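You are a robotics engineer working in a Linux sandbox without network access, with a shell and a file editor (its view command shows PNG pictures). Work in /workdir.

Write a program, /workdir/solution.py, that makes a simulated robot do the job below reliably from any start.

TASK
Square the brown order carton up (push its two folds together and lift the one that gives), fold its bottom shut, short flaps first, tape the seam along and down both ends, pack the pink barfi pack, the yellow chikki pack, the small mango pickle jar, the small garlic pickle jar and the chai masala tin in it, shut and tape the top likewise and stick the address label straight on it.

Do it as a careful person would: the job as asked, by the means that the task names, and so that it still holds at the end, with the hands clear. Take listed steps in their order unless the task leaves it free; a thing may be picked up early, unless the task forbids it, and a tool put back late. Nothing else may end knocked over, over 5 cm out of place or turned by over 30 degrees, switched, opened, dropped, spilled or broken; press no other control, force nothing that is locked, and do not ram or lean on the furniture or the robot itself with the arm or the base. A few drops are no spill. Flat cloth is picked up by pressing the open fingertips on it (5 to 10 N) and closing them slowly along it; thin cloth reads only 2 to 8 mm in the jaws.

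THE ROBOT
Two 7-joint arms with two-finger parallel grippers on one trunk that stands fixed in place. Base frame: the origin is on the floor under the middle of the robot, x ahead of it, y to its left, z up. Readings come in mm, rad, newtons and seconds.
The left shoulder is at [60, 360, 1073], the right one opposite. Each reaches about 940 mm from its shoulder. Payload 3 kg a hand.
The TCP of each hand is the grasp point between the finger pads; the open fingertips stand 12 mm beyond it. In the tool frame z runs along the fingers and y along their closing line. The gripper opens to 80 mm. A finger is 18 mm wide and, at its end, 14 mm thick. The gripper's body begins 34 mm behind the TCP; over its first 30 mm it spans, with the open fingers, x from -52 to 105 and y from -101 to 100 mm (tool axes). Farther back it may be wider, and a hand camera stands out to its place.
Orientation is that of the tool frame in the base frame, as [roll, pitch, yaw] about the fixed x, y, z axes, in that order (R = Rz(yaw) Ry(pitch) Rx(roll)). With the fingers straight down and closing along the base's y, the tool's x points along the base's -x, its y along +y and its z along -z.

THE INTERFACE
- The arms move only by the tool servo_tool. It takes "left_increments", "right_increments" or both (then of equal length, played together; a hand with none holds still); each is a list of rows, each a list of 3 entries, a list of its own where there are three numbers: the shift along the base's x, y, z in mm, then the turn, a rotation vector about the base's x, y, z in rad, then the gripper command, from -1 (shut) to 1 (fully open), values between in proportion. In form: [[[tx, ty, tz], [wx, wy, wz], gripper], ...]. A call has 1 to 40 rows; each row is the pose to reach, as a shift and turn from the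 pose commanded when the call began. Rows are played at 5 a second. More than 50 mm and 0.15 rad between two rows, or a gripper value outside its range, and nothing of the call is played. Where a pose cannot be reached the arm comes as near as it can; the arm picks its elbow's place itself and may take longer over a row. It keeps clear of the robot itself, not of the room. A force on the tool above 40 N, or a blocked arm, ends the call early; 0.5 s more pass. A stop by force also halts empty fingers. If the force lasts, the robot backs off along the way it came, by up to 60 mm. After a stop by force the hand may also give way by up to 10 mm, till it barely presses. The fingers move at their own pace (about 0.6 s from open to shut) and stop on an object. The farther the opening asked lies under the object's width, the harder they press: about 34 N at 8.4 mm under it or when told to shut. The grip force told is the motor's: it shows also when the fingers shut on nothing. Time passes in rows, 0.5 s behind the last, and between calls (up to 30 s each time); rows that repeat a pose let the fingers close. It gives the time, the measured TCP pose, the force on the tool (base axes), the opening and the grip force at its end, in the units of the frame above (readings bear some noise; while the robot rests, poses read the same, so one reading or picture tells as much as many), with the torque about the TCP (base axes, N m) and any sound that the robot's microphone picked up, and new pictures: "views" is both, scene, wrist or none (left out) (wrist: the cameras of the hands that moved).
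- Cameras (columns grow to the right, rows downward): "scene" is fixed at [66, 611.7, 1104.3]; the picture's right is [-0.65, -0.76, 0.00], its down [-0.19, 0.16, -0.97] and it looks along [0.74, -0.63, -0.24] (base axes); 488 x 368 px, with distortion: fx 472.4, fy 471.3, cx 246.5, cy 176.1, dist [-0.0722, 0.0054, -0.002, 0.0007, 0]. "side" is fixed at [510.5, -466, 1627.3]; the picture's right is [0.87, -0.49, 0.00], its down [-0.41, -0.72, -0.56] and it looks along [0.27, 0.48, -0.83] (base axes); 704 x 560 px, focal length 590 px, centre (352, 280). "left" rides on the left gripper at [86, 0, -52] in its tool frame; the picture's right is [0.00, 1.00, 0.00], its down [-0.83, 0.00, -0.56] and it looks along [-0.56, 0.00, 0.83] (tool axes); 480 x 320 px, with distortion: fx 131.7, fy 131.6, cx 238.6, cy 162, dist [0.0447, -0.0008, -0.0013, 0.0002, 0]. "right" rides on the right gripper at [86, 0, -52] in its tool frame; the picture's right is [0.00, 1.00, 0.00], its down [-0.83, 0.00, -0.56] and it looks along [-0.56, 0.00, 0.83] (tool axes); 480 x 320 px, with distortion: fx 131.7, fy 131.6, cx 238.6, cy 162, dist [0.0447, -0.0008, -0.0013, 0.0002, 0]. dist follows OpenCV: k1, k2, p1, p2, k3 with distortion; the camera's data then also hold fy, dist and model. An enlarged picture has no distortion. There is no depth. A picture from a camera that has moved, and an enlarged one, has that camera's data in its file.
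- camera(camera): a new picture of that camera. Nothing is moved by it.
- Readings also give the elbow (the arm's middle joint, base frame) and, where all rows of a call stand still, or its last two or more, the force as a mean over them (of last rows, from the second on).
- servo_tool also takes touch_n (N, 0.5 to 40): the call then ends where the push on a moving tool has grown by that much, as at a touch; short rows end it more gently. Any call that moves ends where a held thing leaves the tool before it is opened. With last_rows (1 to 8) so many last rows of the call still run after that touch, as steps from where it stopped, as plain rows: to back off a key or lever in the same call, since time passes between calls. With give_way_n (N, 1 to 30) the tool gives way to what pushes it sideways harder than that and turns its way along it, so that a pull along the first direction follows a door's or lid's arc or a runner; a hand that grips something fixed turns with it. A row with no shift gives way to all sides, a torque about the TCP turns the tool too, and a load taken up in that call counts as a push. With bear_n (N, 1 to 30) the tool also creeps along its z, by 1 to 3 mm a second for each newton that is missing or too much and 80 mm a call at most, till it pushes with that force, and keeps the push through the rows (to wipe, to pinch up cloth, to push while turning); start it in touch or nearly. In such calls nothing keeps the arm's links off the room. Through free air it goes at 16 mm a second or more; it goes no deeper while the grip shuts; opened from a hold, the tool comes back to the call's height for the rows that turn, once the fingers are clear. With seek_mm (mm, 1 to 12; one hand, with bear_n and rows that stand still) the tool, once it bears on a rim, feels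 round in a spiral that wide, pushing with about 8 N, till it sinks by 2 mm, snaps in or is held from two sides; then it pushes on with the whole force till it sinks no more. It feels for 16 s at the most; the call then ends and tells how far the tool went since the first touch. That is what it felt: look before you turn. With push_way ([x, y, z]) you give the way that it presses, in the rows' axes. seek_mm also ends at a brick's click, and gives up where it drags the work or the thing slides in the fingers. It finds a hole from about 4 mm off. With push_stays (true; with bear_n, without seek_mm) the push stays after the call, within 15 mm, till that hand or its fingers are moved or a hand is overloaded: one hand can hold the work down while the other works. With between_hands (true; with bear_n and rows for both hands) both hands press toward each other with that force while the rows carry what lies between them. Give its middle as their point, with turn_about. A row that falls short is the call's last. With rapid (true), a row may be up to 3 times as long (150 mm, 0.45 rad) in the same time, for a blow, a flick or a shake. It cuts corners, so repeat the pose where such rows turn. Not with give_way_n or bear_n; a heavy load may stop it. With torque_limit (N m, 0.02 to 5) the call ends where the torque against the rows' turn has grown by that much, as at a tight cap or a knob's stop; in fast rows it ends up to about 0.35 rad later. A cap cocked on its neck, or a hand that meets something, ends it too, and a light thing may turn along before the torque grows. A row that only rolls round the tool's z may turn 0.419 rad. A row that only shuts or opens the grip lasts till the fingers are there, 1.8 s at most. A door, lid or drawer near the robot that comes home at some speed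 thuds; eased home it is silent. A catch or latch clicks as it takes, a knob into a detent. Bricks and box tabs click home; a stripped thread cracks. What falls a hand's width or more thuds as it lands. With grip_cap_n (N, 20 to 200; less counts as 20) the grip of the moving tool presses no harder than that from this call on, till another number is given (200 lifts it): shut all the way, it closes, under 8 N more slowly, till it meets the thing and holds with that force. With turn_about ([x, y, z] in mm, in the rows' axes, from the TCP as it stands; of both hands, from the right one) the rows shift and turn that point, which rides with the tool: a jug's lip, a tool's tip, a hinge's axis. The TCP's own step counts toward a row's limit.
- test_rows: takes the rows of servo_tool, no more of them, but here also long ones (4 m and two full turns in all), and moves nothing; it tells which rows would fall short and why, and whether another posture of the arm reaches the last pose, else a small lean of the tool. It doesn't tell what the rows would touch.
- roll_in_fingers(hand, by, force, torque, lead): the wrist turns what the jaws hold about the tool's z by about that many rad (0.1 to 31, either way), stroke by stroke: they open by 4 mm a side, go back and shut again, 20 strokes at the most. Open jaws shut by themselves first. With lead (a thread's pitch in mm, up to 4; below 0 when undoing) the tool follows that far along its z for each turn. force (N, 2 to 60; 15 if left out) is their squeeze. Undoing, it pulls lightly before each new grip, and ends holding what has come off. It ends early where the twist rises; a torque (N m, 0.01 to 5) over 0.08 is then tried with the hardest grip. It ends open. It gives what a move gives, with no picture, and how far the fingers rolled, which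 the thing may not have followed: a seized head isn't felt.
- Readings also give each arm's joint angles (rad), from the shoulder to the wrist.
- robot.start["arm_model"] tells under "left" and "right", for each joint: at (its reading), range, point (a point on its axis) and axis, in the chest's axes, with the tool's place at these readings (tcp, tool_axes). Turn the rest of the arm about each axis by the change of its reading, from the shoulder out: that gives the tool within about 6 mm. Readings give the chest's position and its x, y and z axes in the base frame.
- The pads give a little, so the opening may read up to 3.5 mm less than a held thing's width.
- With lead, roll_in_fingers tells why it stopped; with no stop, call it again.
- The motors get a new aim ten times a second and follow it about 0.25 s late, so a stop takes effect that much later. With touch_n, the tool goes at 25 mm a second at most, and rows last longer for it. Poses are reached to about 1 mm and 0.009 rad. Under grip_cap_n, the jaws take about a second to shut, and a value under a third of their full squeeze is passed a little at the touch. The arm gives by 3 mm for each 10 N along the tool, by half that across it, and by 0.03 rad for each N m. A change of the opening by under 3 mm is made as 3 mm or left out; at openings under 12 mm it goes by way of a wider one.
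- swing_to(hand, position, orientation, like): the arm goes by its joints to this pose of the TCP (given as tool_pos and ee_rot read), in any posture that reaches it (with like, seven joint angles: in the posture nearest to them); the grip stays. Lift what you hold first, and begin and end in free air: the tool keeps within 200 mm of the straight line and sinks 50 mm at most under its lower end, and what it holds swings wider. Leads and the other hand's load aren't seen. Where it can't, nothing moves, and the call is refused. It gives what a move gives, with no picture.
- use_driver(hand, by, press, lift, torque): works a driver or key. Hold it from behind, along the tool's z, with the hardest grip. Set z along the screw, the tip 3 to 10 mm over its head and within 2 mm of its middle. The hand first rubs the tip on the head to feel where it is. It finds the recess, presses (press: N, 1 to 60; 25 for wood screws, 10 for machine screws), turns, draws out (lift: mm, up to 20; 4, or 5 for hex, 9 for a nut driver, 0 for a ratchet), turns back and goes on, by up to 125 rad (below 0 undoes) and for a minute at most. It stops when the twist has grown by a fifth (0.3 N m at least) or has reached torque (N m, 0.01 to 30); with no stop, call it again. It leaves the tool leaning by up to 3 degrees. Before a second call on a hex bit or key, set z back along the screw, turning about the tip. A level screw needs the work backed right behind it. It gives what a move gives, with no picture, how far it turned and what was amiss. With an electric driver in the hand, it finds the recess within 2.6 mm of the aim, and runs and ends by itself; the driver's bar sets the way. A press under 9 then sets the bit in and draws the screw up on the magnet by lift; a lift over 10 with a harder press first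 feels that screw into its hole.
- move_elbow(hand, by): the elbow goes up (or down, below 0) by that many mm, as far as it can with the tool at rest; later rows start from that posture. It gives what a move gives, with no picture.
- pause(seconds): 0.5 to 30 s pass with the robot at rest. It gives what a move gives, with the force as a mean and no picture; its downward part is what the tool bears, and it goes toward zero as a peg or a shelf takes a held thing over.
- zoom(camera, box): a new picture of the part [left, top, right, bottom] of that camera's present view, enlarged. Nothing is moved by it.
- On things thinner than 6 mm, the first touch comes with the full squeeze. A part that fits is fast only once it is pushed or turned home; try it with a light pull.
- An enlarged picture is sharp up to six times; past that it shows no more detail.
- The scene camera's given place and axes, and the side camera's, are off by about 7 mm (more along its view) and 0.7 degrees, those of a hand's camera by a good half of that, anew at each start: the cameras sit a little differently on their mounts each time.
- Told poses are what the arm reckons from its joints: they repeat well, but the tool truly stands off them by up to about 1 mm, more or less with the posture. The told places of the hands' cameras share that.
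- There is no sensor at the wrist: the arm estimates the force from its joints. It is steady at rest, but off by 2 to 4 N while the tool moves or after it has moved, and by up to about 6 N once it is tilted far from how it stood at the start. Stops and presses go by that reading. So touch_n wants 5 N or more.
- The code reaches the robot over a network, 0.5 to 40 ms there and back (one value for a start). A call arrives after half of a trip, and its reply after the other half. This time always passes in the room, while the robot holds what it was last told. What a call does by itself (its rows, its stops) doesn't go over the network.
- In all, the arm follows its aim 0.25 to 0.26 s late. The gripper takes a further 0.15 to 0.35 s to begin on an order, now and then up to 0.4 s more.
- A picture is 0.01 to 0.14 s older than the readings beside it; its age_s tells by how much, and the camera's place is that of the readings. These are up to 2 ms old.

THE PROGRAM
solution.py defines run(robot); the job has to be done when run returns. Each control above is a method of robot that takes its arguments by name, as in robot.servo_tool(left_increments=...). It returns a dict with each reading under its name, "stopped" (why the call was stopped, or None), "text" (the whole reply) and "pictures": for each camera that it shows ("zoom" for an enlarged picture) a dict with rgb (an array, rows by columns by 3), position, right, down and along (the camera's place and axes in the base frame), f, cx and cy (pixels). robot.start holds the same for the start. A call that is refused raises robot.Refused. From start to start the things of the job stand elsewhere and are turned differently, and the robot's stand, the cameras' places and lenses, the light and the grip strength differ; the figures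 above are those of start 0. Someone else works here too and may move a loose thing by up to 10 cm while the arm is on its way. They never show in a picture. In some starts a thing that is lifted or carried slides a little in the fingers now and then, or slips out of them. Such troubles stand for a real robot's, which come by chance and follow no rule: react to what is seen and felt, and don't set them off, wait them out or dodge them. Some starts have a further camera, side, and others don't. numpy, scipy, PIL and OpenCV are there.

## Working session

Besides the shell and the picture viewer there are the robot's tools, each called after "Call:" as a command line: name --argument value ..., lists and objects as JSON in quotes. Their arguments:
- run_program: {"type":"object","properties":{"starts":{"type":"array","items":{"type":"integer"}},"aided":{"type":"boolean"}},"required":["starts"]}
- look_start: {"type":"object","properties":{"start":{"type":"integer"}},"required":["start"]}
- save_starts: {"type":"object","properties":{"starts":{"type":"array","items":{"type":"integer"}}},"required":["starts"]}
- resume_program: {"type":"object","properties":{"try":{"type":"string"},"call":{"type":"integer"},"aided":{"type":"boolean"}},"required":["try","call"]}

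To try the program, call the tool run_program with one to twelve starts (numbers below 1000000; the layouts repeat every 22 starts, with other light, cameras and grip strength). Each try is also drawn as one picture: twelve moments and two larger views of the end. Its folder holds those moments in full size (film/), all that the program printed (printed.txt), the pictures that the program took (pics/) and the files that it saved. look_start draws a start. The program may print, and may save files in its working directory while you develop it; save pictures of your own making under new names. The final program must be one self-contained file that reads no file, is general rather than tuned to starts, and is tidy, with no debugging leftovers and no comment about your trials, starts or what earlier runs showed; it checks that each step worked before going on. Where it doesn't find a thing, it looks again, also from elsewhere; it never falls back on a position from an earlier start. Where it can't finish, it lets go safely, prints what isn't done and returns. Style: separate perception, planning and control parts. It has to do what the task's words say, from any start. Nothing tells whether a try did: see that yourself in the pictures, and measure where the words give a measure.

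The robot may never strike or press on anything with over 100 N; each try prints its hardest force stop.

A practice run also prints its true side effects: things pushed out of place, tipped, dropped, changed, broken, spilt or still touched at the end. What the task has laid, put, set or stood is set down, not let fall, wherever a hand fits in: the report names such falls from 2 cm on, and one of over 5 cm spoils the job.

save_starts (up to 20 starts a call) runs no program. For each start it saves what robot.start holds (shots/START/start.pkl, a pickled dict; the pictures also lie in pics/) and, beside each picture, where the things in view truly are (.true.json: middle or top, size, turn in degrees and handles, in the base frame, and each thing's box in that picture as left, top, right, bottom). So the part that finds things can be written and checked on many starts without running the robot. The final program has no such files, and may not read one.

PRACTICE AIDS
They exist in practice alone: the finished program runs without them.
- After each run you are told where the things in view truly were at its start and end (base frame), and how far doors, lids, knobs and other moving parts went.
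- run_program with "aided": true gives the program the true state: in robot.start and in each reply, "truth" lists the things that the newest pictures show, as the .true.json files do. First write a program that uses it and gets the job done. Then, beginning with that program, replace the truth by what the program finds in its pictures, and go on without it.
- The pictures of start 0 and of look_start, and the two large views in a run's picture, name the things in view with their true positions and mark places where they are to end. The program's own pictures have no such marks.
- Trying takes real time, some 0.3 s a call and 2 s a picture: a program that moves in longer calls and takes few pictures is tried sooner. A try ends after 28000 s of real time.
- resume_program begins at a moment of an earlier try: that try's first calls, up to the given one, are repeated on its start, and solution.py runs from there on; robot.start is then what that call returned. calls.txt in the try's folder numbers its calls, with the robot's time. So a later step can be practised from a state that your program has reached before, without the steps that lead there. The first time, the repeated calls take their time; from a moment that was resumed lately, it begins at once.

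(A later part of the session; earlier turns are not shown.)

```bash
cd /workdir; cat src/f_job*
```

```text
# ======================================================================= the job

LOW = TABLE + 250                   # goods are carried this high, just over the upright carton's flaps
ATTEMPTS = 7


class Job:
    """The steps of the job. Each ends with a check, and can be begun again after trouble."""

    def __init__(self, robot):
        self.arms = Arms(robot)
        self.goods, self.gun, self.label = job_things()
        self.carton = None
        self.packing = []           # the goods that are still to be packed, each with its slot
        self.held = {}              # by hand: the thing that it has taken, and the pose that puts it back
        self.strays = set()         # things that may be in or on the carton already
        self.gun_home = None
        self.surveys = 0

    def steps(self):
        return [("find the things", self.survey), ("square the carton up", self.square_up),
                ("stand it on its top", self.stand_up), ("fold the bottom's short flaps", self.fold_short_flaps),
                ("turn it to the work place", self.swing_round), ("fold the bottom's long flaps", self.fold_long_flaps),
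                ("tape the bottom", self.tape), ("tip it on its end", self.tip_on_end), ("stand it upright", self.tip_upright),
                *[("pack the goods", self.pack_next)] * len(self.goods),
                ("fold the top's short flaps", self.fold_short_flaps), ("fold the top's long flaps", self.fold_long_flaps),
                ("tape the top", self.tape), ("stick the label on", self.stick_label), ("smooth the label", self.smooth_label),
                ("bring the hands clear", lambda: self.arms.rest(*HANDS))]

    def attempt(self, name, step):
        """Does a step, and after trouble sorts things out and begins it again. Returns whether it was done."""
        before = self.carton
        for again in range(ATTEMPTS):
            try:
                if again:
                    self.let_go()
                    self.look_afresh(before)
                step()
                return True
            except (Trouble, self.arms.robot.Refused) as trouble:
                print(f"Trouble in trying to {name}: {trouble}")
        return False

    def let_go(self):
        """Brings both hands clear, and puts back what they still hold."""
        arms = self.arms
        arms.wait(1)
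        arms.take_as_aim(HANDS)
        arms.adrift.update(HANDS)
        for hand in HANDS:
            if hand in self.held and arms.width(hand) < 8:
                thing, _ = self.held.pop(hand)
                thing.place = Place(*arms.pose(hand).point[:2], thing.place.yaw)
                self.strays.add(thing)
            if hand not in self.held and arms.aim[hand].point[2] < CLEAR - 10:
                with contextlib.suppress(Trouble):
                    arms.grip(hand, min(80, arms.width(hand) + 10))
                    arms.go(hand, arms.aim[hand].shifted(-15 * arms.aim[hand].axes[:, 2]), step=8)
        for hand in sorted(HANDS, key=lambda hand: hand in self.held):
            with contextlib.suppress(Trouble):
                arms.lift([hand], CLEAR, step=15)
            if hand in self.held:
                self.put_back(hand)
            try:
                arms.rest(hand)
            except Trouble:
                if arms.aim[hand].point[2] < LOW:
                    raise
                arms.unwind(hand)

    def put_back(self, hand):
        thing, pose = self.held[hand]
        if thing is self.gun:
            self.arms.go(hand, Pose(vec(650, -400, 1100), pose.axes), step=30)
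        self.set_down(hand, pose, 220)

    def set_down(self, hand, pose, height):
        """Brings what a hand holds from that height down to a pose, or till it stands, and lets go of it."""
        arms = self.arms
        way = [over(hand, pose, pose.point[2] + height, share) for share in (1, 0.5)] + [pose.raised(22)]
        arms.go(hand, *(point.opened(0) for point in way), step=25)
        self.release(hand, pose)
        arms.go(hand, arms.aim[hand].raised(70), step=20)

    def release(self, hand, pose):
        """The last bit of the way down is felt, as the thing may have slid in the fingers."""
        self.arms.go(hand, pose.opened(0), step=4, hold=1, touch_n=10)
        self.arms.grip(hand, pose.width)
        del self.held[hand]

    def things(self, but=None):
        """What stands on the table besides the carton."""
        standing = [thing for thing, _ in self.packing] + [self.gun, self.label, feeder_under(self.label)]
        return [thing for thing in standing if thing is not but]

    def survey(self):
        views = []
        self.surveys += 1
        for station in survey_stations(30 * (self.surveys - 1)):
            self.arms.play([station], hold=2)
            views += [self.arms.view(hand) for hand in HANDS]
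        self.carton = calibrate(views, [self.arms.cameras[hand] for hand in HANDS])
        if self.carton is None:
            raise Trouble("the flat carton isn't to be seen")
        areas = [(thing, Place(760, 280, 0), (230, 190, 84)) for thing in self.goods]
        areas += [(self.gun, Place(780, -470, 0), (180, 180, 40)), (self.label, Place(850, -280, 0), (180, 180, 45))]
        for thing, around, spans in areas:
            thing.place = find_thing(views, thing, around, spans)
            if thing.place is None:
                raise Trouble(f"the {thing.name} isn't to be seen")
        self.packing = plan_packing(self.goods)

    def look(self, hands=HANDS, **expected):
        """Measures the carton, which is expected to have changed as given, and returns the views."""
        self.carton, views = replace(self.carton, **expected), []
        for station in carton_views(self.carton):
            self.arms.travel({hand: station[hand] for hand in hands}, hold=2)
            views += [self.arms.view(hand) for hand in hands]
            found = find_carton(views, self.carton)
            if found:
                self.carton = found
                return views
        raise Trouble("the carton isn't as expected")

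    def look_afresh(self, before):
        """Measures the carton after trouble, when it may be as it was before the step or as it was to become."""
        views = []
        for station in carton_views(self.carton) if self.carton else ():
            self.arms.travel(station, hold=2)
            views += [self.arms.view(hand) for hand in HANDS]
            found = find_carton_among(views, [self.carton, before or self.carton])
            if found:
                self.carton = found
                return
        if views:
            raise Trouble("the carton isn't to be made out")

    def locate(self, thing, hand):
        """Measures a thing from close by; follows it if it was moved, and looks from higher if it isn't there."""
        missed = 0
        for _ in range(5):
            views, span = [], 120 + 50 * missed
            for pose in thing_views(thing, missed):
                self.arms.travel({hand: within_reach(hand, pose)}, LOW, hold=2)
                views.append(self.arms.view(hand))
            place = find_thing(views, thing, thing.place, (span, span, 84 if missed else 48))
            moved = place is None or place.off(thing.place) > 25
            thing.place = place or thing.place
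            if not moved:
                return
            missed += place is None
        raise Trouble(f"the {thing.name} isn't to be seen")

    def approach(self, thing, hand, pose, height):
        """Brings a hand to a pose close to a thing, and makes sure that the thing hasn't been moved meanwhile."""
        place = thing.place
        self.arms.travel({hand: pose}, height, hold=2)
        found = find_thing([self.arms.view(hand)], thing, place, (36, 36, 12))
        if found is None or found.off(place) > 8:
            self.locate(thing, hand)
            if thing.place.off(place) > 5:
                raise Trouble(f"the {thing.name} has been moved")
            self.arms.travel({hand: pose}, height)

    def approach_carton(self, station):
        place = self.carton.place
        self.arms.travel(station, hold=2)
        found = find_carton([self.arms.view(hand) for hand in HANDS], self.carton)
        if found is None or found.place.off(place) > 8:
            self.look()
            if self.carton.place.off(place) > 5:
                raise Trouble("the carton has been moved")
            self.arms.travel(station)

    def descend(self, hand, pose):
        if self.arms.go(hand, pose, step=5, hold=1, touch_n=14):
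            raise Trouble("the fingers landed on something")

    def seize(self, thing, hand, pose):
        """Shuts the fingers on a thing, which the pose puts back."""
        width = self.arms.grip(hand, 0)
        if abs(width - np.ptp(thing.shape[0][:, 1])) > 5:
            raise Trouble(f"the {thing.name} isn't in the hand")
        self.held[hand] = thing, pose

    def drag(self, target, height):
        """Slides the flat or the shut carton to a place, with the fingertips pressed on it."""
        arms, start = self.arms, self.carton.place
        axes = DOWN if self.carton.stance is LYING else CAMERA_RIGHT
        arms.rest("left")
        arms.travel({"right": start.pose((0, 0, height + 30), axes, 80, TIPS)})
        arms.go("right", start.pose((0, 0, height + 1), axes, about=TIPS), step=6)
        arms.bear("right", 20, *(place.pose((0, 0, height), axes, about=TIPS) for place in drag_way(start, target)))
        self.look(place=target)

    def square_up(self):
        arms = self.arms
        if abs(self.carton.skew - 90) <= 8:
            return
        place, slide = plan_squaring(self.carton, self.things(), may_drag=self.carton.skew < 10)
        if place is not self.carton.place:
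            self.drag(place, 2 * BOARD)
            place, slide = plan_squaring(self.carton, self.things(), may_drag=False)
        base, start = base_of(self.carton), np.clip(self.carton.skew, 2, 75)
        slid, left = base.shifted(0, -slide), base.axes[:, 1]
        self.approach_carton({hand: pose.raised(60) for hand, pose in folds_pushed(base, start, 24).items()})
        arms.play([{hand: pose.raised(8) for hand, pose in folds_pushed(base, start, 24).items()}], step=15, hold=1)
        arms.play([folds_pushed(base, start, 18)], step=2.5)
        arms.play([folds_pushed(base, start)], step=3, hold=2)
        middle = max(40, start)
        arms.play([folds_pushed(base, angle) for angle in np.linspace(start, middle, 9)], step=8, hold=2)
        arms.play([folds_pushed(slid, angle) for angle in np.linspace(middle, 78, 9)], step=8, hold=2)
        arms.play([{**folds_pushed(slid, angle), "right": wall_pushed(slid, angle, below)}
                   for angle, below in ((83, 12), (90, 14))], step=6)
        # The right hand holds the carton square while the left one goes to its upper wall.
        arms.go("right", wall_pushed(slid, 90, 45), step=6)
        arms.go("right", wall_pushed(slid, 90, 59), step=3)
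        arms.bear("right", 15, push_stays=True)
        low = arms.aim["left"]
        arms.go("left", low.shifted(15 * left + 8 * Z), low.shifted(20 * left + 80 * Z),
                replace(low.shifted(20 * left + 200 * Z), axes=slid.axes @ CAMERA_LEFT),
                upper_wall_led(slid, 90, 22), step=25)
        arms.go("left", upper_wall_led(slid, 90), step=4, hold=2)
        arms.go("right", *(arms.aim["right"].shifted(-out * left + up * Z) for out, up in ((10, 10), (100, 60))), step=20)
        # The folds spring back, so they are taken past square and kept there a while.
        arms.go("left", *(upper_wall_led(slid, angle) for angle in (95, 100, 110, 120, 126, 131)), step=10, hold=2)
        arms.wait(30)
        arms.go("left", *(upper_wall_led(slid, angle) for angle in (126, 120, 110, 100, 90)),
                upper_wall_led(slid, 90, 22), step=10)
        self.look(place=slid, skew=89)
        if abs(self.carton.skew - 90) > 8:
            raise Trouble("the carton doesn't stay square")

    def quarter_turn(self, target, grip, **turned):
        """Takes the carton between both hands and tips it a quarter turn, away from the robot."""
        arms, carton = self.arms, self.carton

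        def station(*args):
            return clamp(carton, target, grip, *args)

        def squeeze():
            return (arms.force("left") - arms.force("right")) @ carton.place.axes[:, 1] / 2

        arms.travel(station(0, 24, 70))
        arms.play([station(0, 18, 10), station(0, 14, 0)], step=15, hold=2)
        loose = squeeze()
        arms.play([station(0)], step=3, hold=2)
        if squeeze() - loose < 5:
            raise Trouble("the hands didn't get hold of the carton")
        self.carton = replace(carton, **turned)
        arms.play([station(share, 0, 12) for share in np.linspace(0, 1, 10)], step=12, turn=5, hold=1)
        arms.play([station(1)], step=3, hold=1)
        arms.play([station(1, 14, 0), station(1, 18, 10), station(1, 24, 70)], step=10)
        self.look()

    def stand_up(self):
        if self.carton.stance is LYING:
            self.square_up()
            target = plan_standing(self.carton, self.things())
            self.quarter_turn(target, STAND_GRIP, place=target.shifted(yaw=-90), stance=STANDING)

    def tip_on_end(self):
        if self.carton.stance is STANDING:
            target = self.carton.place.toward(plan_work_place(True, self.things()), 0.5)
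            self.quarter_turn(target, FLIP_GRIPS[0], place=target, stance=ON_END)

    def tip_upright(self):
        if self.carton.stance is ON_END:
            target = plan_work_place(True, self.things())
            self.quarter_turn(target, FLIP_GRIPS[1], place=target, stance=STANDING, upper=np.zeros(4), lower=90)

    def lead_flap(self, hand, pose_at, side, end):
        """Sets the fingertips on a flap's edge and leads it round to an angle."""
        start = self.carton.upper[side] if side in (FAR, NEAR) else min(self.carton.upper[side], 0) - 1
        self.arms.travel({hand: pose_at(self.carton, side, start).raised(25)})
        self.arms.go(hand, pose_at(self.carton, side, start), step=4, hold=2)
        self.arms.go(hand, *(pose_at(self.carton, side, angle) for angle in range(0, end + 1, 5) if angle > start), step=8)

    def fold_short_flaps(self):
        """They spring back, so each is pressed well into the carton for a while."""
        for side, hand, idle in ((FAR, "right", "left"), (NEAR, "left", "right")):
            if self.carton.upper[side] < 45:
                self.arms.rest(idle)
                self.lead_flap(hand, on_short_flap, side, 120)
                self.arms.wait(20)
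                self.arms.go(hand, self.arms.aim[hand].raised(90), step=15)
                self.look(upper=self.carton.with_flap(side, 70).upper)
        if min(self.carton.upper[[FAR, NEAR]]) < 45:
            raise Trouble("a short flap doesn't stay down")

    def swing_round(self):
        """Draws the carton by a long flap to where its seam can be taped."""
        arms, carton = self.arms, self.carton
        target = plan_work_place(False, self.things())
        arms.rest("left")
        arms.travel({"right": pinching(carton, carton.place).raised(45).opened(32)})
        arms.go("right", pinching(carton, carton.place), step=12, hold=1)
        arms.grip("right", 0)
        arms.go("right", *(pinching(carton, carton.place.toward(target, share)).raised(1) for share in np.linspace(0, 1, 10)),
                step=10, turn=4.5, hold=2)
        arms.go("right", pinching(carton, target), step=3, hold=1)
        arms.grip("right", 32)
        self.look(place=target)
        if self.carton.place.off(target) > 18:
            raise Trouble("the carton didn't follow")

    def fold_long_flaps(self):
        arms = self.arms
        if self.carton.upper[LEFT] < 30:
            holding = self.carton.place.pose((0, -52, self.carton.rim + 0.5), CAMERA_RIGHT, 80, TIPS)
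            arms.rest("left")
            arms.travel({"right": holding.raised(63)}, step=25)
            arms.go("right", holding, step=6, hold=1)
            self.lead_flap("left", on_long_flap, LEFT, 60)
            arms.go("right", *(holding.shifted(self.carton.place.axes @ (0, -out, up)) for out, up in ((0, 38), (14, 55), (20, 118))),
                    step=15)
            self.finish_long_flap("left", LEFT)
        if self.carton.upper[RIGHT] < 30:
            arms.rest("left")
            self.lead_flap("right", on_long_flap, RIGHT, 60)
            self.finish_long_flap("right", RIGHT)
        if min(self.carton.upper[[LEFT, RIGHT]]) < 30:
            raise Trouble("a long flap doesn't stay over the short ones")

    def finish_long_flap(self, hand, side):
        self.arms.go(hand, *(on_long_flap(self.carton, side, angle) for angle in (70, 80, 90)), step=8)
        self.arms.wait(10)
        self.arms.go(hand, *(on_long_flap(self.carton, side, angle) for angle in (70, 50, 40)),
                     on_long_flap(self.carton, side, 35).raised(40), step=15)
        self.look(upper=np.maximum(self.carton.with_flap(side, 48).upper, (85, -90, 85, -90)))

    def hold_down(self, pose):
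        """The left hand presses the long flaps shut, and stays."""
        self.arms.go("left", pose.raised(2), step=8)
        self.arms.bear("left", 25, push_stays=True)

    def tape(self):
        arms = self.arms
        pressing = self.carton.place.pose((-80, 0, self.carton.top), DOWN, 80, TIPS)
        arms.rest("right")
        arms.travel({"left": pressing.raised(80)})
        self.hold_down(pressing)
        self.look(["right"], upper=np.full(4, 90.0))
        self.carton.upper[:] = 90
        self.take_gun()
        self.tape_far_end()
        self.tape_seam()
        self.tape_near_end()
        self.release_seam()
        arms.go("right", taping(self.carton, -170, 60, 130), taping(self.carton, -100, 100, 130), step=25)
        self.put_back("right")
        self.look()
        if min(self.carton.upper[[LEFT, RIGHT]]) < 80:
            raise Trouble("the tape doesn't hold the seam")

    def take_gun(self):
        """The fingers slide up to the roll, which keeps the gun from twisting out of them on the far end."""
        arms, gun = self.arms, self.gun
        self.locate(gun, "right")
        self.gun_home = self.gun_home or gun_grasp(gun)
        self.approach(gun, "right", gun_grasp(gun, 8).raised(70), LOW)
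        self.descend("right", gun_grasp(gun, 8))
        arms.grip("right", 27)
        arms.go("right", gun_grasp(gun, SNUG + 5, 27), step=3, hold=2)
        self.seize(gun, "right", self.gun_home)
        arms.lift(["right"], TABLE + 277, step=20)

    def roll(self, *spots, step=5):
        """Leads the gun's roller through spots: along the seam, over the top, and the gun's angle."""
        self.arms.go("right", *(taping(self.carton, *spot) for spot in spots), step=step, hold=1)

    def feel(self, spots, normal, level):
        """Steps the roller through spots till it is pushed back that hard along a normal; returns the last spot."""
        pushes = []
        for spot in spots:
            self.arms.go("right", taping(self.carton, *spot), step=4, hold=2)
            pushes.append(self.arms.push_at("right", ROLLER, self.carton.place.axes @ normal))
            if pushes[-1] - pushes[0] >= level:
                break
        if pushes[-1] - pushes[0] < level / 2:
            raise Trouble("the tape gun met nothing")
        return spot

    def tape_far_end(self):
        arms, carton = self.arms, self.carton
        low = tape_ends(carton)[0]
        arms.go("right", taping(carton, 150, 60, 85).shifted(-150 * carton.place.axes[:, 1]), step=30)
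        arms.go("right", taping(carton, 150, 40, 85), taping(carton, 146, low, 70), step=25)
        x = self.feel([(x, low, 70) for x in range(141, 112, -3)], X, 5.8)[0] - 2
        arms.heard = ""
        self.roll((x, low, 70), (x, -10, 70))
        if "rip" not in arms.heard:
            raise Trouble("the tape didn't take on the far end")
        self.roll((x + 3, -4, 70), (133, 4, 72), (131, 12, 75), (123, 15, 80), (116, 20, 85))

    def tape_seam(self):
        z = self.feel([(116, z, 85) for z in (17, *np.arange(12.5, -8, -1.5))], Z, 7.5)[1]
        self.roll((35, z, 85), step=8)
        self.release_seam()
        self.roll((0, z - 1.5, 115), (-115, z - 2.5, 120), step=8)

    def release_seam(self):
        """The left hand leaves the carton to the side."""
        held, left = self.arms.aim["left"], self.carton.place.axes[:, 1]
        self.arms.go("left", held.raised(25), held.shifted(60 * left + 55 * Z), held.shifted(200 * left + 95 * Z), step=20)
        self.arms.lift(["left"], 0)

    def tape_near_end(self):
        arms, carton = self.arms, self.carton
        pressing = carton.place.pose((30, 60, carton.top + 4), rot(X, -25) @ CAMERA_LEFT, 80, TIPS)
        arms.go("left", pressing.shifted(carton.place.axes @ (0, 140, 85)), pressing.raised(35), step=25)
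        self.hold_down(pressing)
        self.roll((-122, 8, 130), (-131, 7, 140), (-137, 0, 155), (-141, -12, 168))
        x = self.feel([(x, -12, 168) for x in (-139, *np.arange(-135, -105, 1.5))], -X, 3.5)[0]
        low = tape_ends(carton)[1]
        arms.heard = ""
        self.roll((x + 2, -12, 168), (x + 2, low, 168))
        if "rip" not in arms.heard:
            raise Trouble("the tape didn't run down the near end")
        self.cut_tape(x, low)
        self.roll((-165, low, 140), (-175, -40, 145), step=10)

    def cut_tape(self, x, low):
        """With the roller pressed on the near end, the gun is tipped till its blade meets the tape."""
        self.arms.heard = ""
        for (depth, z, angle), short in itertools.product(((8, -54, 131), (11, -51, 129.5), (13, -45, 126.5)), (10, 4, 2, 0)):
            self.roll((x + depth, max(z, low), angle + short))
            if "snap" in self.arms.heard:
                return
        raise Trouble("the tape wasn't cut")

    def pack_next(self):
        arms, (thing, slot) = self.arms, self.packing[0]
        arms.rest("right")
        inside = self.look_inside(thing) if thing in self.strays else None
        if inside is None:
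            self.take(thing, slot.lean)
            self.set_in(thing, slot)
        elif slot.takes(self.carton, inside):
            self.take_again(thing, slot, inside)
        self.look()
        arms.rest("right")
        if self.look_inside(thing) is None:
            raise Trouble(f"the {thing.name} isn't in the carton")
        del self.packing[0]

    def look_inside(self, thing):
        place = self.carton.place
        self.arms.travel({"left": looking(place.world(0 * Z), place.yaw - 90, 0, 370)}, hold=2)
        return find_packed(self.arms.view("left"), thing, self.carton)

    def take(self, thing, lean):
        """Picks one of the goods up, leaning as its slot asks; a far pack is first brought nearer."""
        others = self.things(but=thing) + [as_thing(self.carton, self.carton.place)]
        self.locate(thing, "left")
        grasp = plan_grasp(thing, others, (lean,) if thing.is_round else (0, 15, 22, 30, 36))
        if grasp[2] != lean:
            stopover = plan_stopover(thing, grasp, others)
            self.pick(thing, grasping(thing, *grasp))
            self.set_down("left", grasping(thing, stopover, *grasp[1:]), 60)
            thing.place = stopover
            self.locate(thing, "left")
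            grasp = plan_grasp(thing, others, (lean,))
        self.pick(thing, grasping(thing, *grasp))

    def pick(self, thing, pose):
        self.approach(thing, "left", pose.raised(60), TABLE + 130)
        self.descend("left", pose)
        self.seize(thing, "left", pose)
        self.arms.go("left", pose.raised(60).opened(0), step=20)

    def take_again(self, thing, slot, place):
        """One of the goods that fell into its slot is lifted a little and set down properly."""
        arms, carton = self.arms, self.carton
        x, z = np.clip(carton.place.local(place.world(0 * Z))[0], -17, 17), slot.height(thing)
        way = slot.way_in(carton)
        arms.travel({"left": way[0].opened(80)}, LOW)
        arms.go("left", *way[1:], slot.pose(carton, x, z + 40), step=12)
        self.descend("left", slot.pose(carton, x, z + BOARD))
        self.seize(thing, "left", grasping(thing, plan_stopover(thing, (None, -180), self.things(but=thing)), -180))
        arms.go("left", slot.pose(carton, x, z + 22), step=8)
        self.lower_in(thing, slot)

    def set_in(self, thing, slot):
        way = slot.way_in(self.carton)
        self.arms.travel({"left": way[0]}, LOW, step=30)
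        self.arms.go("left", *way[1:], step=12)
        self.lower_in(thing, slot)

    def lower_in(self, thing, slot):
        arms, carton, z = self.arms, self.carton, slot.height(thing)
        arms.go("left", slot.pose(carton, slot.x, z + 20), step=12)
        self.strays.add(thing)
        self.release("left", slot.pose(carton, slot.x, z, thing.size[1] + 12))
        if slot.x:
            self.push_to_end(thing, slot, z)
        arms.go("left", slot.pose(carton, 0, 100), slot.way_in(carton)[0], step=20)

    def push_to_end(self, thing, slot, z):
        """The shut fingers get behind the thing and push it on; where the hand fills the carton, they open."""
        arms, carton, way = self.arms, self.carton, np.sign(slot.x)
        arms.go("left", slot.pose(carton, slot.x, z + 24), step=10)
        arms.grip("left", 0)
        slot = replace(slot, lean=6 * (slot.side < 0))      # keeps the forearm off the right flap
        arms.go("left", *(slot.pose(carton, -28 * way, z + up, roll=12 * way) for up in (24, 11)), step=8, hold=1)
        arms.go("left", slot.pose(carton, -17 * way, z + 8), slot.pose(carton, -10 * way, z), slot.pose(carton, slot.x, z),
                step=6, hold=1)
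        widest = 2 * (HALF_LONG - thing.size[1] - 2 - abs(slot.x) - 14)
        arms.go("left", *(slot.pose(carton, slot.x, z, width) for width in np.linspace(12, widest, 6)), hold=2)
        arms.go("left", slot.pose(carton, slot.x / 2, z + 5, 30), step=6)

    def stick_label(self):
        arms = self.arms
        if self.label in self.strays and find_label(self.look(), self.label, self.carton):
            return
        target = plan_labelling(self.carton, self.label, self.things(but=self.label))
        if target is not self.carton.place:
            self.drag(target, self.carton.top)
        arms.rest("left")
        self.take_label()
        self.lay_label()
        self.label_place()

    def take_label(self):
        """The lower finger bends the label's free end up till it lies along the fingers; then it is peeled off."""
        arms, label = self.arms, self.label
        self.locate(label, "right")
        self.approach(label, "right", label_grasp(label, -10, 28, -30), CLEAR)
        arms.go("right", label_grasp(label, -10, 28), step=6, hold=1)
        arms.go("right", *(label_grasp(label, *state) for state in ((0, 28), (10, 24), (20, 18), (29, 12))), step=3, hold=2)
        if arms.grip("right", 0) > 3:
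            raise Trouble("the label isn't flat between the fingers")
        self.strays.add(label)
        held, along = arms.aim["right"], label.place.axes[:, 0]
        arms.go("right", held.shifted(10 * Z - 10 * along), held.shifted(65 * Z - 20 * along), step=5)

    def label_place(self):
        place = find_label(self.look(), self.label, self.carton)
        if place is None:
            raise Trouble("the label isn't on the carton")
        return place

    def lay_label(self):
        """The label's free end comes down first, and the rest is laid after it."""
        def at(x, z, pitch, width=None):
            return label_held(self.carton.place, (x, LABEL_ASIDE, self.carton.top + z), pitch, width)

        self.arms.travel({"right": at(0, 130, 45)}, TABLE + 260, step=20, turn=5)
        self.arms.go("right", at(2, 86, 45), at(0, 75, 45), at(-15, 55, 47), at(-30, 30, 50), at(-34, 20, 60),
                     at(-37, 16, 62), step=5, turn=4, hold=2)
        self.arms.grip("right", 12)
        self.arms.go("right", at(-52, 16, 62), at(-77, 16, 62), step=4)
        self.arms.go("right", at(-87, 100, 62), step=15)

    def smooth_label(self):
        """The fingertips press it on all over, from its middle outward."""
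        arms, place = self.arms, self.label_place()
        spots = [place.pose((0, y, self.carton.top), CAMERA_RIGHT, width, TIPS)
                 for width in (0, 26, 52, 80) for y in (9, -9, -27, 27)]
        arms.rest("left")
        arms.travel({"right": spots[0].raised(15)}, TABLE + 200)
        for spot in spots:
            arms.go("right", spot.raised(10), spot.raised(10), spot.raised(10), spot.raised(-4), spot.raised(-4),
                    spot.raised(10), step=7)
        if abs(self.label_place().yaw - self.carton.place.yaw) > 5:
            raise Trouble("the label isn't straight")


def run(robot):
    job = Job(robot)
    steps = job.steps()
    for index, (name, step) in enumerate(steps):
        if not job.attempt(name, step):
            print("Not done: " + "; ".join(dict.fromkeys(name for name, _ in steps[index:])))
            with contextlib.suppress(Trouble, robot.Refused):
                job.let_go()
            return
```

```bash
cd /workdir; cat src/a_head*; cat src/e_ctrl*
```

```text
"""Makes up, packs, seals and labels the brown order carton.

Lengths are in mm, angles in degrees, forces in N, all in the base frame unless a
carton frame is named (x along the seam away from the robot, y to its left, z up).
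The file has four parts: shapes, perception, planning and control; the job comes last.
"""
import contextlib
import itertools
from dataclasses import dataclass, field, replace

import cv2
import numpy as np
from scipy.optimize import least_squares
from scipy.spatial.transform import Rotation

# ======================================================================== shapes

X, Y, Z = np.eye(3)
HANDS = ("left", "right")
SIDE = {"left": 1, "right": -1}

TABLE = 740.0                       # height of the table's top
BOARD = 3.5                         # thickness of the card
HALF_LONG, HALF_WIDE = 120.0, 85.0  # inside of the carton
HALF_HIGH = 50.0                    # middle of the walls to the long flaps' hinges
FLAP = 86.0
FAR, LEFT, NEAR, RIGHT = range(4)   # order of a carton's flaps


class Trouble(Exception):
    """A step didn't go as it should."""


def vec(*values):
    return np.array(values, float)


def unit(v):
    return np.asarray(v, float) / np.linalg.norm(v)


def sind(angle):
    return np.sin(np.radians(angle))


def cosd(angle):
    return np.cos(np.radians(angle))


def rot(axis, angle):
    return Rotation.from_rotvec(unit(axis) * np.radians(angle)).as_matrix()


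def turn_between(a, b):
    """Rotation vector (rad) that takes orientation a to b."""
    return Rotation.from_matrix(b @ a.T).as_rotvec()


def wrap(angle, period=360.0):
    return (angle + period / 2) % period - period / 2


def frame(z, x):
    """Orientation with the given z axis and its x axis as near to x as can be."""
    z = unit(z)
    x = unit(x - z * (x @ z))
    return np.column_stack([x, np.cross(z, x), z])


def block(xs, ys, zs):
    return np.array(list(itertools.product(xs, ys, zs)), float)


def drum(x, y, radius, zs, sides=24):
    angles = np.arange(sides) * 360 / sides
    return np.array([(x + radius * cosd(a), y + radius * sind(a), z) for z in zs for a in angles])


@dataclass
class Pose:
    """Where a hand's TCP is, how the hand is turned, and its opening (None: as it is)."""
    point: np.ndarray
    axes: np.ndarray
    width: float = None

    def shifted(self, shift):
        return replace(self, point=self.point + shift)

    def raised(self, height):
        return self.shifted(height * Z)

    def opened(self, width):
        return replace(self, width=width)


@dataclass
class Place:
    """A frame on the table: its origin and its turn about the vertical."""
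    x: float
    y: float
    yaw: float

    @property
    def xy(self):
        return vec(self.x, self.y)

    @property
    def axes(self):
        return rot(Z, self.yaw)

    def world(self, points):
        return np.asarray(points, float) @ self.axes.T + vec(self.x, self.y, TABLE)

    def local(self, points):
        return (np.asarray(points, float) - vec(self.x, self.y, TABLE)) @ self.axes

    def pose(self, point, axes, width=None, about=(0, 0, 0)):
        """The pose that has the point about (in the tool frame) at that point of this frame."""
        return Pose(self.world(point - axes @ vec(*about)), self.axes @ axes, width)

    def shifted(self, x=0.0, y=0.0, yaw=0.0):
        return Place(*self.world((x, y, 0))[:2], self.yaw + yaw)

    def toward(self, other, share):
        return Place(*(self.xy + (other.xy - self.xy) * share), self.yaw + (other.yaw - self.yaw) * share)

    def off(self, other):
        """Distance to another place; a degree counts as 2 mm."""
        return float(np.hypot(np.linalg.norm(self.xy - other.xy), 2 * (self.yaw - other.yaw)))


LYING = np.column_stack([Y, Z, X])
STANDING = np.eye(3)
ON_END = rot(Y, 90)


@dataclass
class Carton:
    """The carton, placed by the middle of its walls. Flap angles run from 0 (open) to 90 (shut)."""
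    place: Place
    stance: np.ndarray
    skew: float = 90.0              # angle between the walls; about 2 when flat
    upper: np.ndarray = field(default_factory=lambda: np.zeros(4))
    lower: float = 0.0

    def panels(self):
        """Walls and flaps as convex parts, about the middle of the walls."""
        along, across = HALF_LONG * X, HALF_WIDE * vec(-cosd(self.skew), sind(self.skew), 0)
        walls, flaps = [], []
        for side, (middle, half) in enumerate(((along, across), (across, -along),
                                               (-along, -across), (-across, along))):
            way = unit(half)
            out = vec(way[1], -way[0], 0)
            length = np.linalg.norm(half)
            hinge = HALF_HIGH - (0 if side in (LEFT, RIGHT) else BOARD)
            walls.append(middle + block((-length, length), (0, BOARD), (-hinge, hinge)) @ [way, out, Z])
            for end, angle in ((1, self.upper[side]), (-1, self.lower)):
                tip = end * Z * cosd(angle) - out * sind(angle)
                face = out * cosd(angle) + end * Z * sind(angle)
                sheet = block((BOARD - length, length - BOARD), (0, BOARD), (0, FLAP))
                flaps.append(middle + end * hinge * Z + sheet @ [way, face, tip])
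        return np.array(walls + flaps) @ self.stance.T

    def with_flap(self, side, angle):
        return replace(self, upper=np.where(np.arange(4) == side, angle, self.upper))

    @property
    def middle(self):
        """Height of the middle of the walls over the table."""
        return -self.panels()[..., 2].min()

    @property
    def rim(self):
        """Height of the upper long flaps' hinges over the table."""
        return self.middle + HALF_HIGH

    @property
    def top(self):
        """Height of the shut upper flaps over the table."""
        return self.rim + BOARD

    def parts(self):
        panels = self.panels()
        return list(self.place.world(panels - panels[..., 2].min() * Z))


@dataclass(eq=False)
class Thing:
    """A rigid thing on the table: convex parts in its own frame, and the colour it is known by."""
    name: str
    colour: str
    shape: list
    place: Place = None

    @property
    def size(self):
        return np.ptp(np.vstack(self.shape), axis=0)

    @property
    def is_round(self):
        return len(self.shape[0]) > 8

    def parts(self):
        return [self.place.world(part) for part in self.shape]


def pack(name, colour, length, width, height):
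    return Thing(name, colour, [block((-length / 2, length / 2), (-width / 2, width / 2), (0, height))])


def jar(name, colour, height):
    return Thing(name, colour, [drum(0, 0, 27, (0, height))])


def job_things():
    """The goods in the order of packing, the tape gun (about its grip point) and the label."""
    goods = [jar("mango pickle jar", "orange", 43), jar("chai masala tin", "green", 42),
             pack("barfi pack", "pink", 100, 55, 36), pack("chikki pack", "yellow", 90, 50, 30),
             jar("garlic pickle jar", "red", 43)]
    gun = Thing("tape gun", "red", [block((-105, 26), (-11, 11), (18, 40)), drum(84, 27, 54, (5, 53)),
                                    drum(190, -33, 12, (2, 56), 12)])
    label = Thing("address label", "white", [block((-57, 57), (-38, 38), (74.8, 75))])
    return goods, gun, label


def feeder_under(label):
    return Thing("label feeder", "dark", [block((-33, 85), (-60, 60), (0, 75))], label.place)


# ======================================================================= control

CLEAR = TABLE + 320                 # a hand this high passes over everything


def lean_and_yaw(hand, axes):
    """An orientation as the lean of the fingers (rad, about x and y) and a yaw within the wrist's range."""
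    axis = np.cross(-Z, axes[:, 2])
    lean = axis * np.arctan2(np.linalg.norm(axis), -axes[2, 2]) / max(np.linalg.norm(axis), 1e-9)
    upright = Rotation.from_rotvec(-lean).as_matrix() @ axes @ DOWN.T
    middle = -75 if hand == "left" else 35
    return np.r_[lean[:2], middle + wrap(np.degrees(np.arctan2(upright[1, 0], upright[0, 0])) - middle)]


def turning(hand, start, end):
    """The orientation at each share of a turn that the wrist can make, and the angle that it covers."""
    direct = turn_between(start, end)
    first, last = lean_and_yaw(hand, start), lean_and_yaw(hand, end)

    def at(share):
        if np.linalg.norm(direct) < 0.5:
            return Rotation.from_rotvec(share * direct).as_matrix() @ start
        values = first + share * (last - first)
        return Rotation.from_rotvec(values * (1, 1, 0)).as_matrix() @ rot(Z, values[2]) @ DOWN

    return at, 10 * np.degrees(max(np.linalg.norm(turn_between(at(k / 10), at(k / 10 + 0.1))) for k in range(10)))


class Arms:
    """Moves the hands through poses in the base frame, and takes their pictures."""

    def __init__(self, robot):
        self.robot, self.reply = robot, robot.start
        self.aim = {hand: self.pose(hand) for hand in HANDS}
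        self.adrift = set()         # hands whose commanded pose is only roughly known
        self.cameras = {hand: Camera() for hand in HANDS}
        self.heard = ""

    def pose(self, hand):
        return Pose(vec(*self.reply[hand + "_tool_pos"]),
                    Rotation.from_euler("xyz", self.reply[hand + "_ee_rot"]).as_matrix(), self.width(hand))

    def width(self, hand):
        return self.reply[hand + "_width"]

    def force(self, hand):
        return vec(*self.reply[hand + "_force"])

    def torque(self, hand):
        return vec(*self.reply[hand + "_wrist_torque"])

    def view(self, hand):
        return View(self.robot.camera(camera=hand)["pictures"][hand], self.cameras[hand])

    def wait(self, seconds):
        self.reply = self.robot.pause(seconds=seconds)

    def rows(self, stations, step, turn):
        """The stations with as many more between them as the steps ask for."""
        rows, last = [], self.aim
        for station in stations:
            turns = {hand: turning(hand, last[hand].axes, pose.axes) for hand, pose in station.items()}
            count = max(1, *(int(np.ceil(max(np.linalg.norm(pose.point - last[hand].point) / step, turns[hand][1] / turn) - 1e-6))
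                             for hand, pose in station.items()))
            rows += [{hand: Pose(last[hand].point + share * (pose.point - last[hand].point), turns[hand][0](share),
                                 last[hand].width if pose.width is None else pose.width)
                      for hand, pose in station.items()} for share in np.arange(1, count + 1) / count]
            last = rows[-1]
        return rows

    def play(self, stations, step=40, turn=8, hold=0, **options):
        """Goes through stations. Returns whether a touch that was asked for ended the move."""
        rows = self.rows(stations, step, turn)
        rows += rows[-1:] * hold
        for first in range(0, len(rows), 40):
            batch = rows[first:first + 40]
            increments = {hand + "_increments": [[(row[hand].point - self.aim[hand].point).tolist(),
                                                  turn_between(self.aim[hand].axes, row[hand].axes).tolist(),
                                                  float(np.clip(row[hand].width / 40 - 1, -1, 1))] for row in batch]
                          for hand in batch[0]}
            self.reply = self.robot.servo_tool(**increments, **options)
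            self.aim.update(batch[-1])
            self.heard += "".join(line for line in self.reply["text"].splitlines() if line.startswith("heard"))
            stopped, short = self.reply["stopped"], "out of reach" in self.reply["text"]
            missed = short and any(np.linalg.norm(self.pose(hand).point - self.aim[hand].point) > 8 for hand in batch[0])
            if stopped or missed or "bear_n" in options:
                self.adrift.update(batch[0])
                self.take_as_aim(batch[0])
            if stopped and "as was asked" in stopped:
                return True
            if stopped or missed:
                raise Trouble(stopped or "a pose is out of reach")
        return False

    def take_as_aim(self, hands):
        for hand in hands:
            self.aim[hand] = self.pose(hand).opened(self.aim[hand].width)

    def go(self, hand, *poses, **options):
        return self.play([{hand: pose} for pose in poses], **options)

    def grip(self, hand, width, **options):
        self.go(hand, self.aim[hand].opened(width), hold=4, **options)
        return self.width(hand)

    def lift(self, hands, height, step=40):
        """Raises hands into free air, where their commanded poses can be read off again."""
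        lost = self.adrift & set(hands)
        if lost or any(self.aim[hand].point[2] < height - 1 for hand in hands):
            self.play([{hand: over(hand, self.aim[hand], height, share) for hand in hands} for share in (0.5, 1)],
                      step, hold=2 * bool(lost))
        self.take_as_aim(lost)
        self.adrift -= lost

    def travel(self, station, height=CLEAR, **options):
        """Goes up, across and down to a station."""
        self.lift(station, height)
        self.play([*({hand: over(hand, pose, height, share) for hand, pose in station.items()} for share in (1, 0.5)), station],
                  **options)

    def rest(self, *hands):
        """Takes hands to their resting poses, and their arms back to the usual posture."""
        self.travel({hand: REST[hand] for hand in hands})
        for hand in hands:
            if np.abs(self.reply[hand + "_joint angles"] - POSTURE[hand]).max() > 0.6:
                self.unwind(hand)

    def unwind(self, hand):
        pose = REST[hand]
        self.reply = self.robot.swing_to(hand=hand, position=pose.point.tolist(), like=POSTURE[hand].tolist(),
                                         orientation=Rotation.from_matrix(pose.axes).as_euler("xyz").tolist())
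        self.take_as_aim([hand])

    def bear(self, hand, force, *poses, **options):
        """Presses down with a force, through poses if any are given."""
        self.go(hand, self.aim[hand], hold=6, bear_n=force, push_way=[0, 0, -1], **options)
        if poses:
            level = self.aim[hand].point[2]
            self.go(hand, *(pose.raised(level - pose.point[2]) for pose in poses),
                    step=8, turn=2, hold=1, bear_n=force, push_way=[0, 0, -1])

    def push_at(self, hand, point, normal):
        """The push along a normal on a point of the tool, from the force and the torque together."""
        lever = np.cross(self.aim[hand].axes @ point, normal) / 1000
        return (self.force(hand) @ normal + 75 * self.torque(hand) @ lever) / (1 + 75 * lever @ lever)
```

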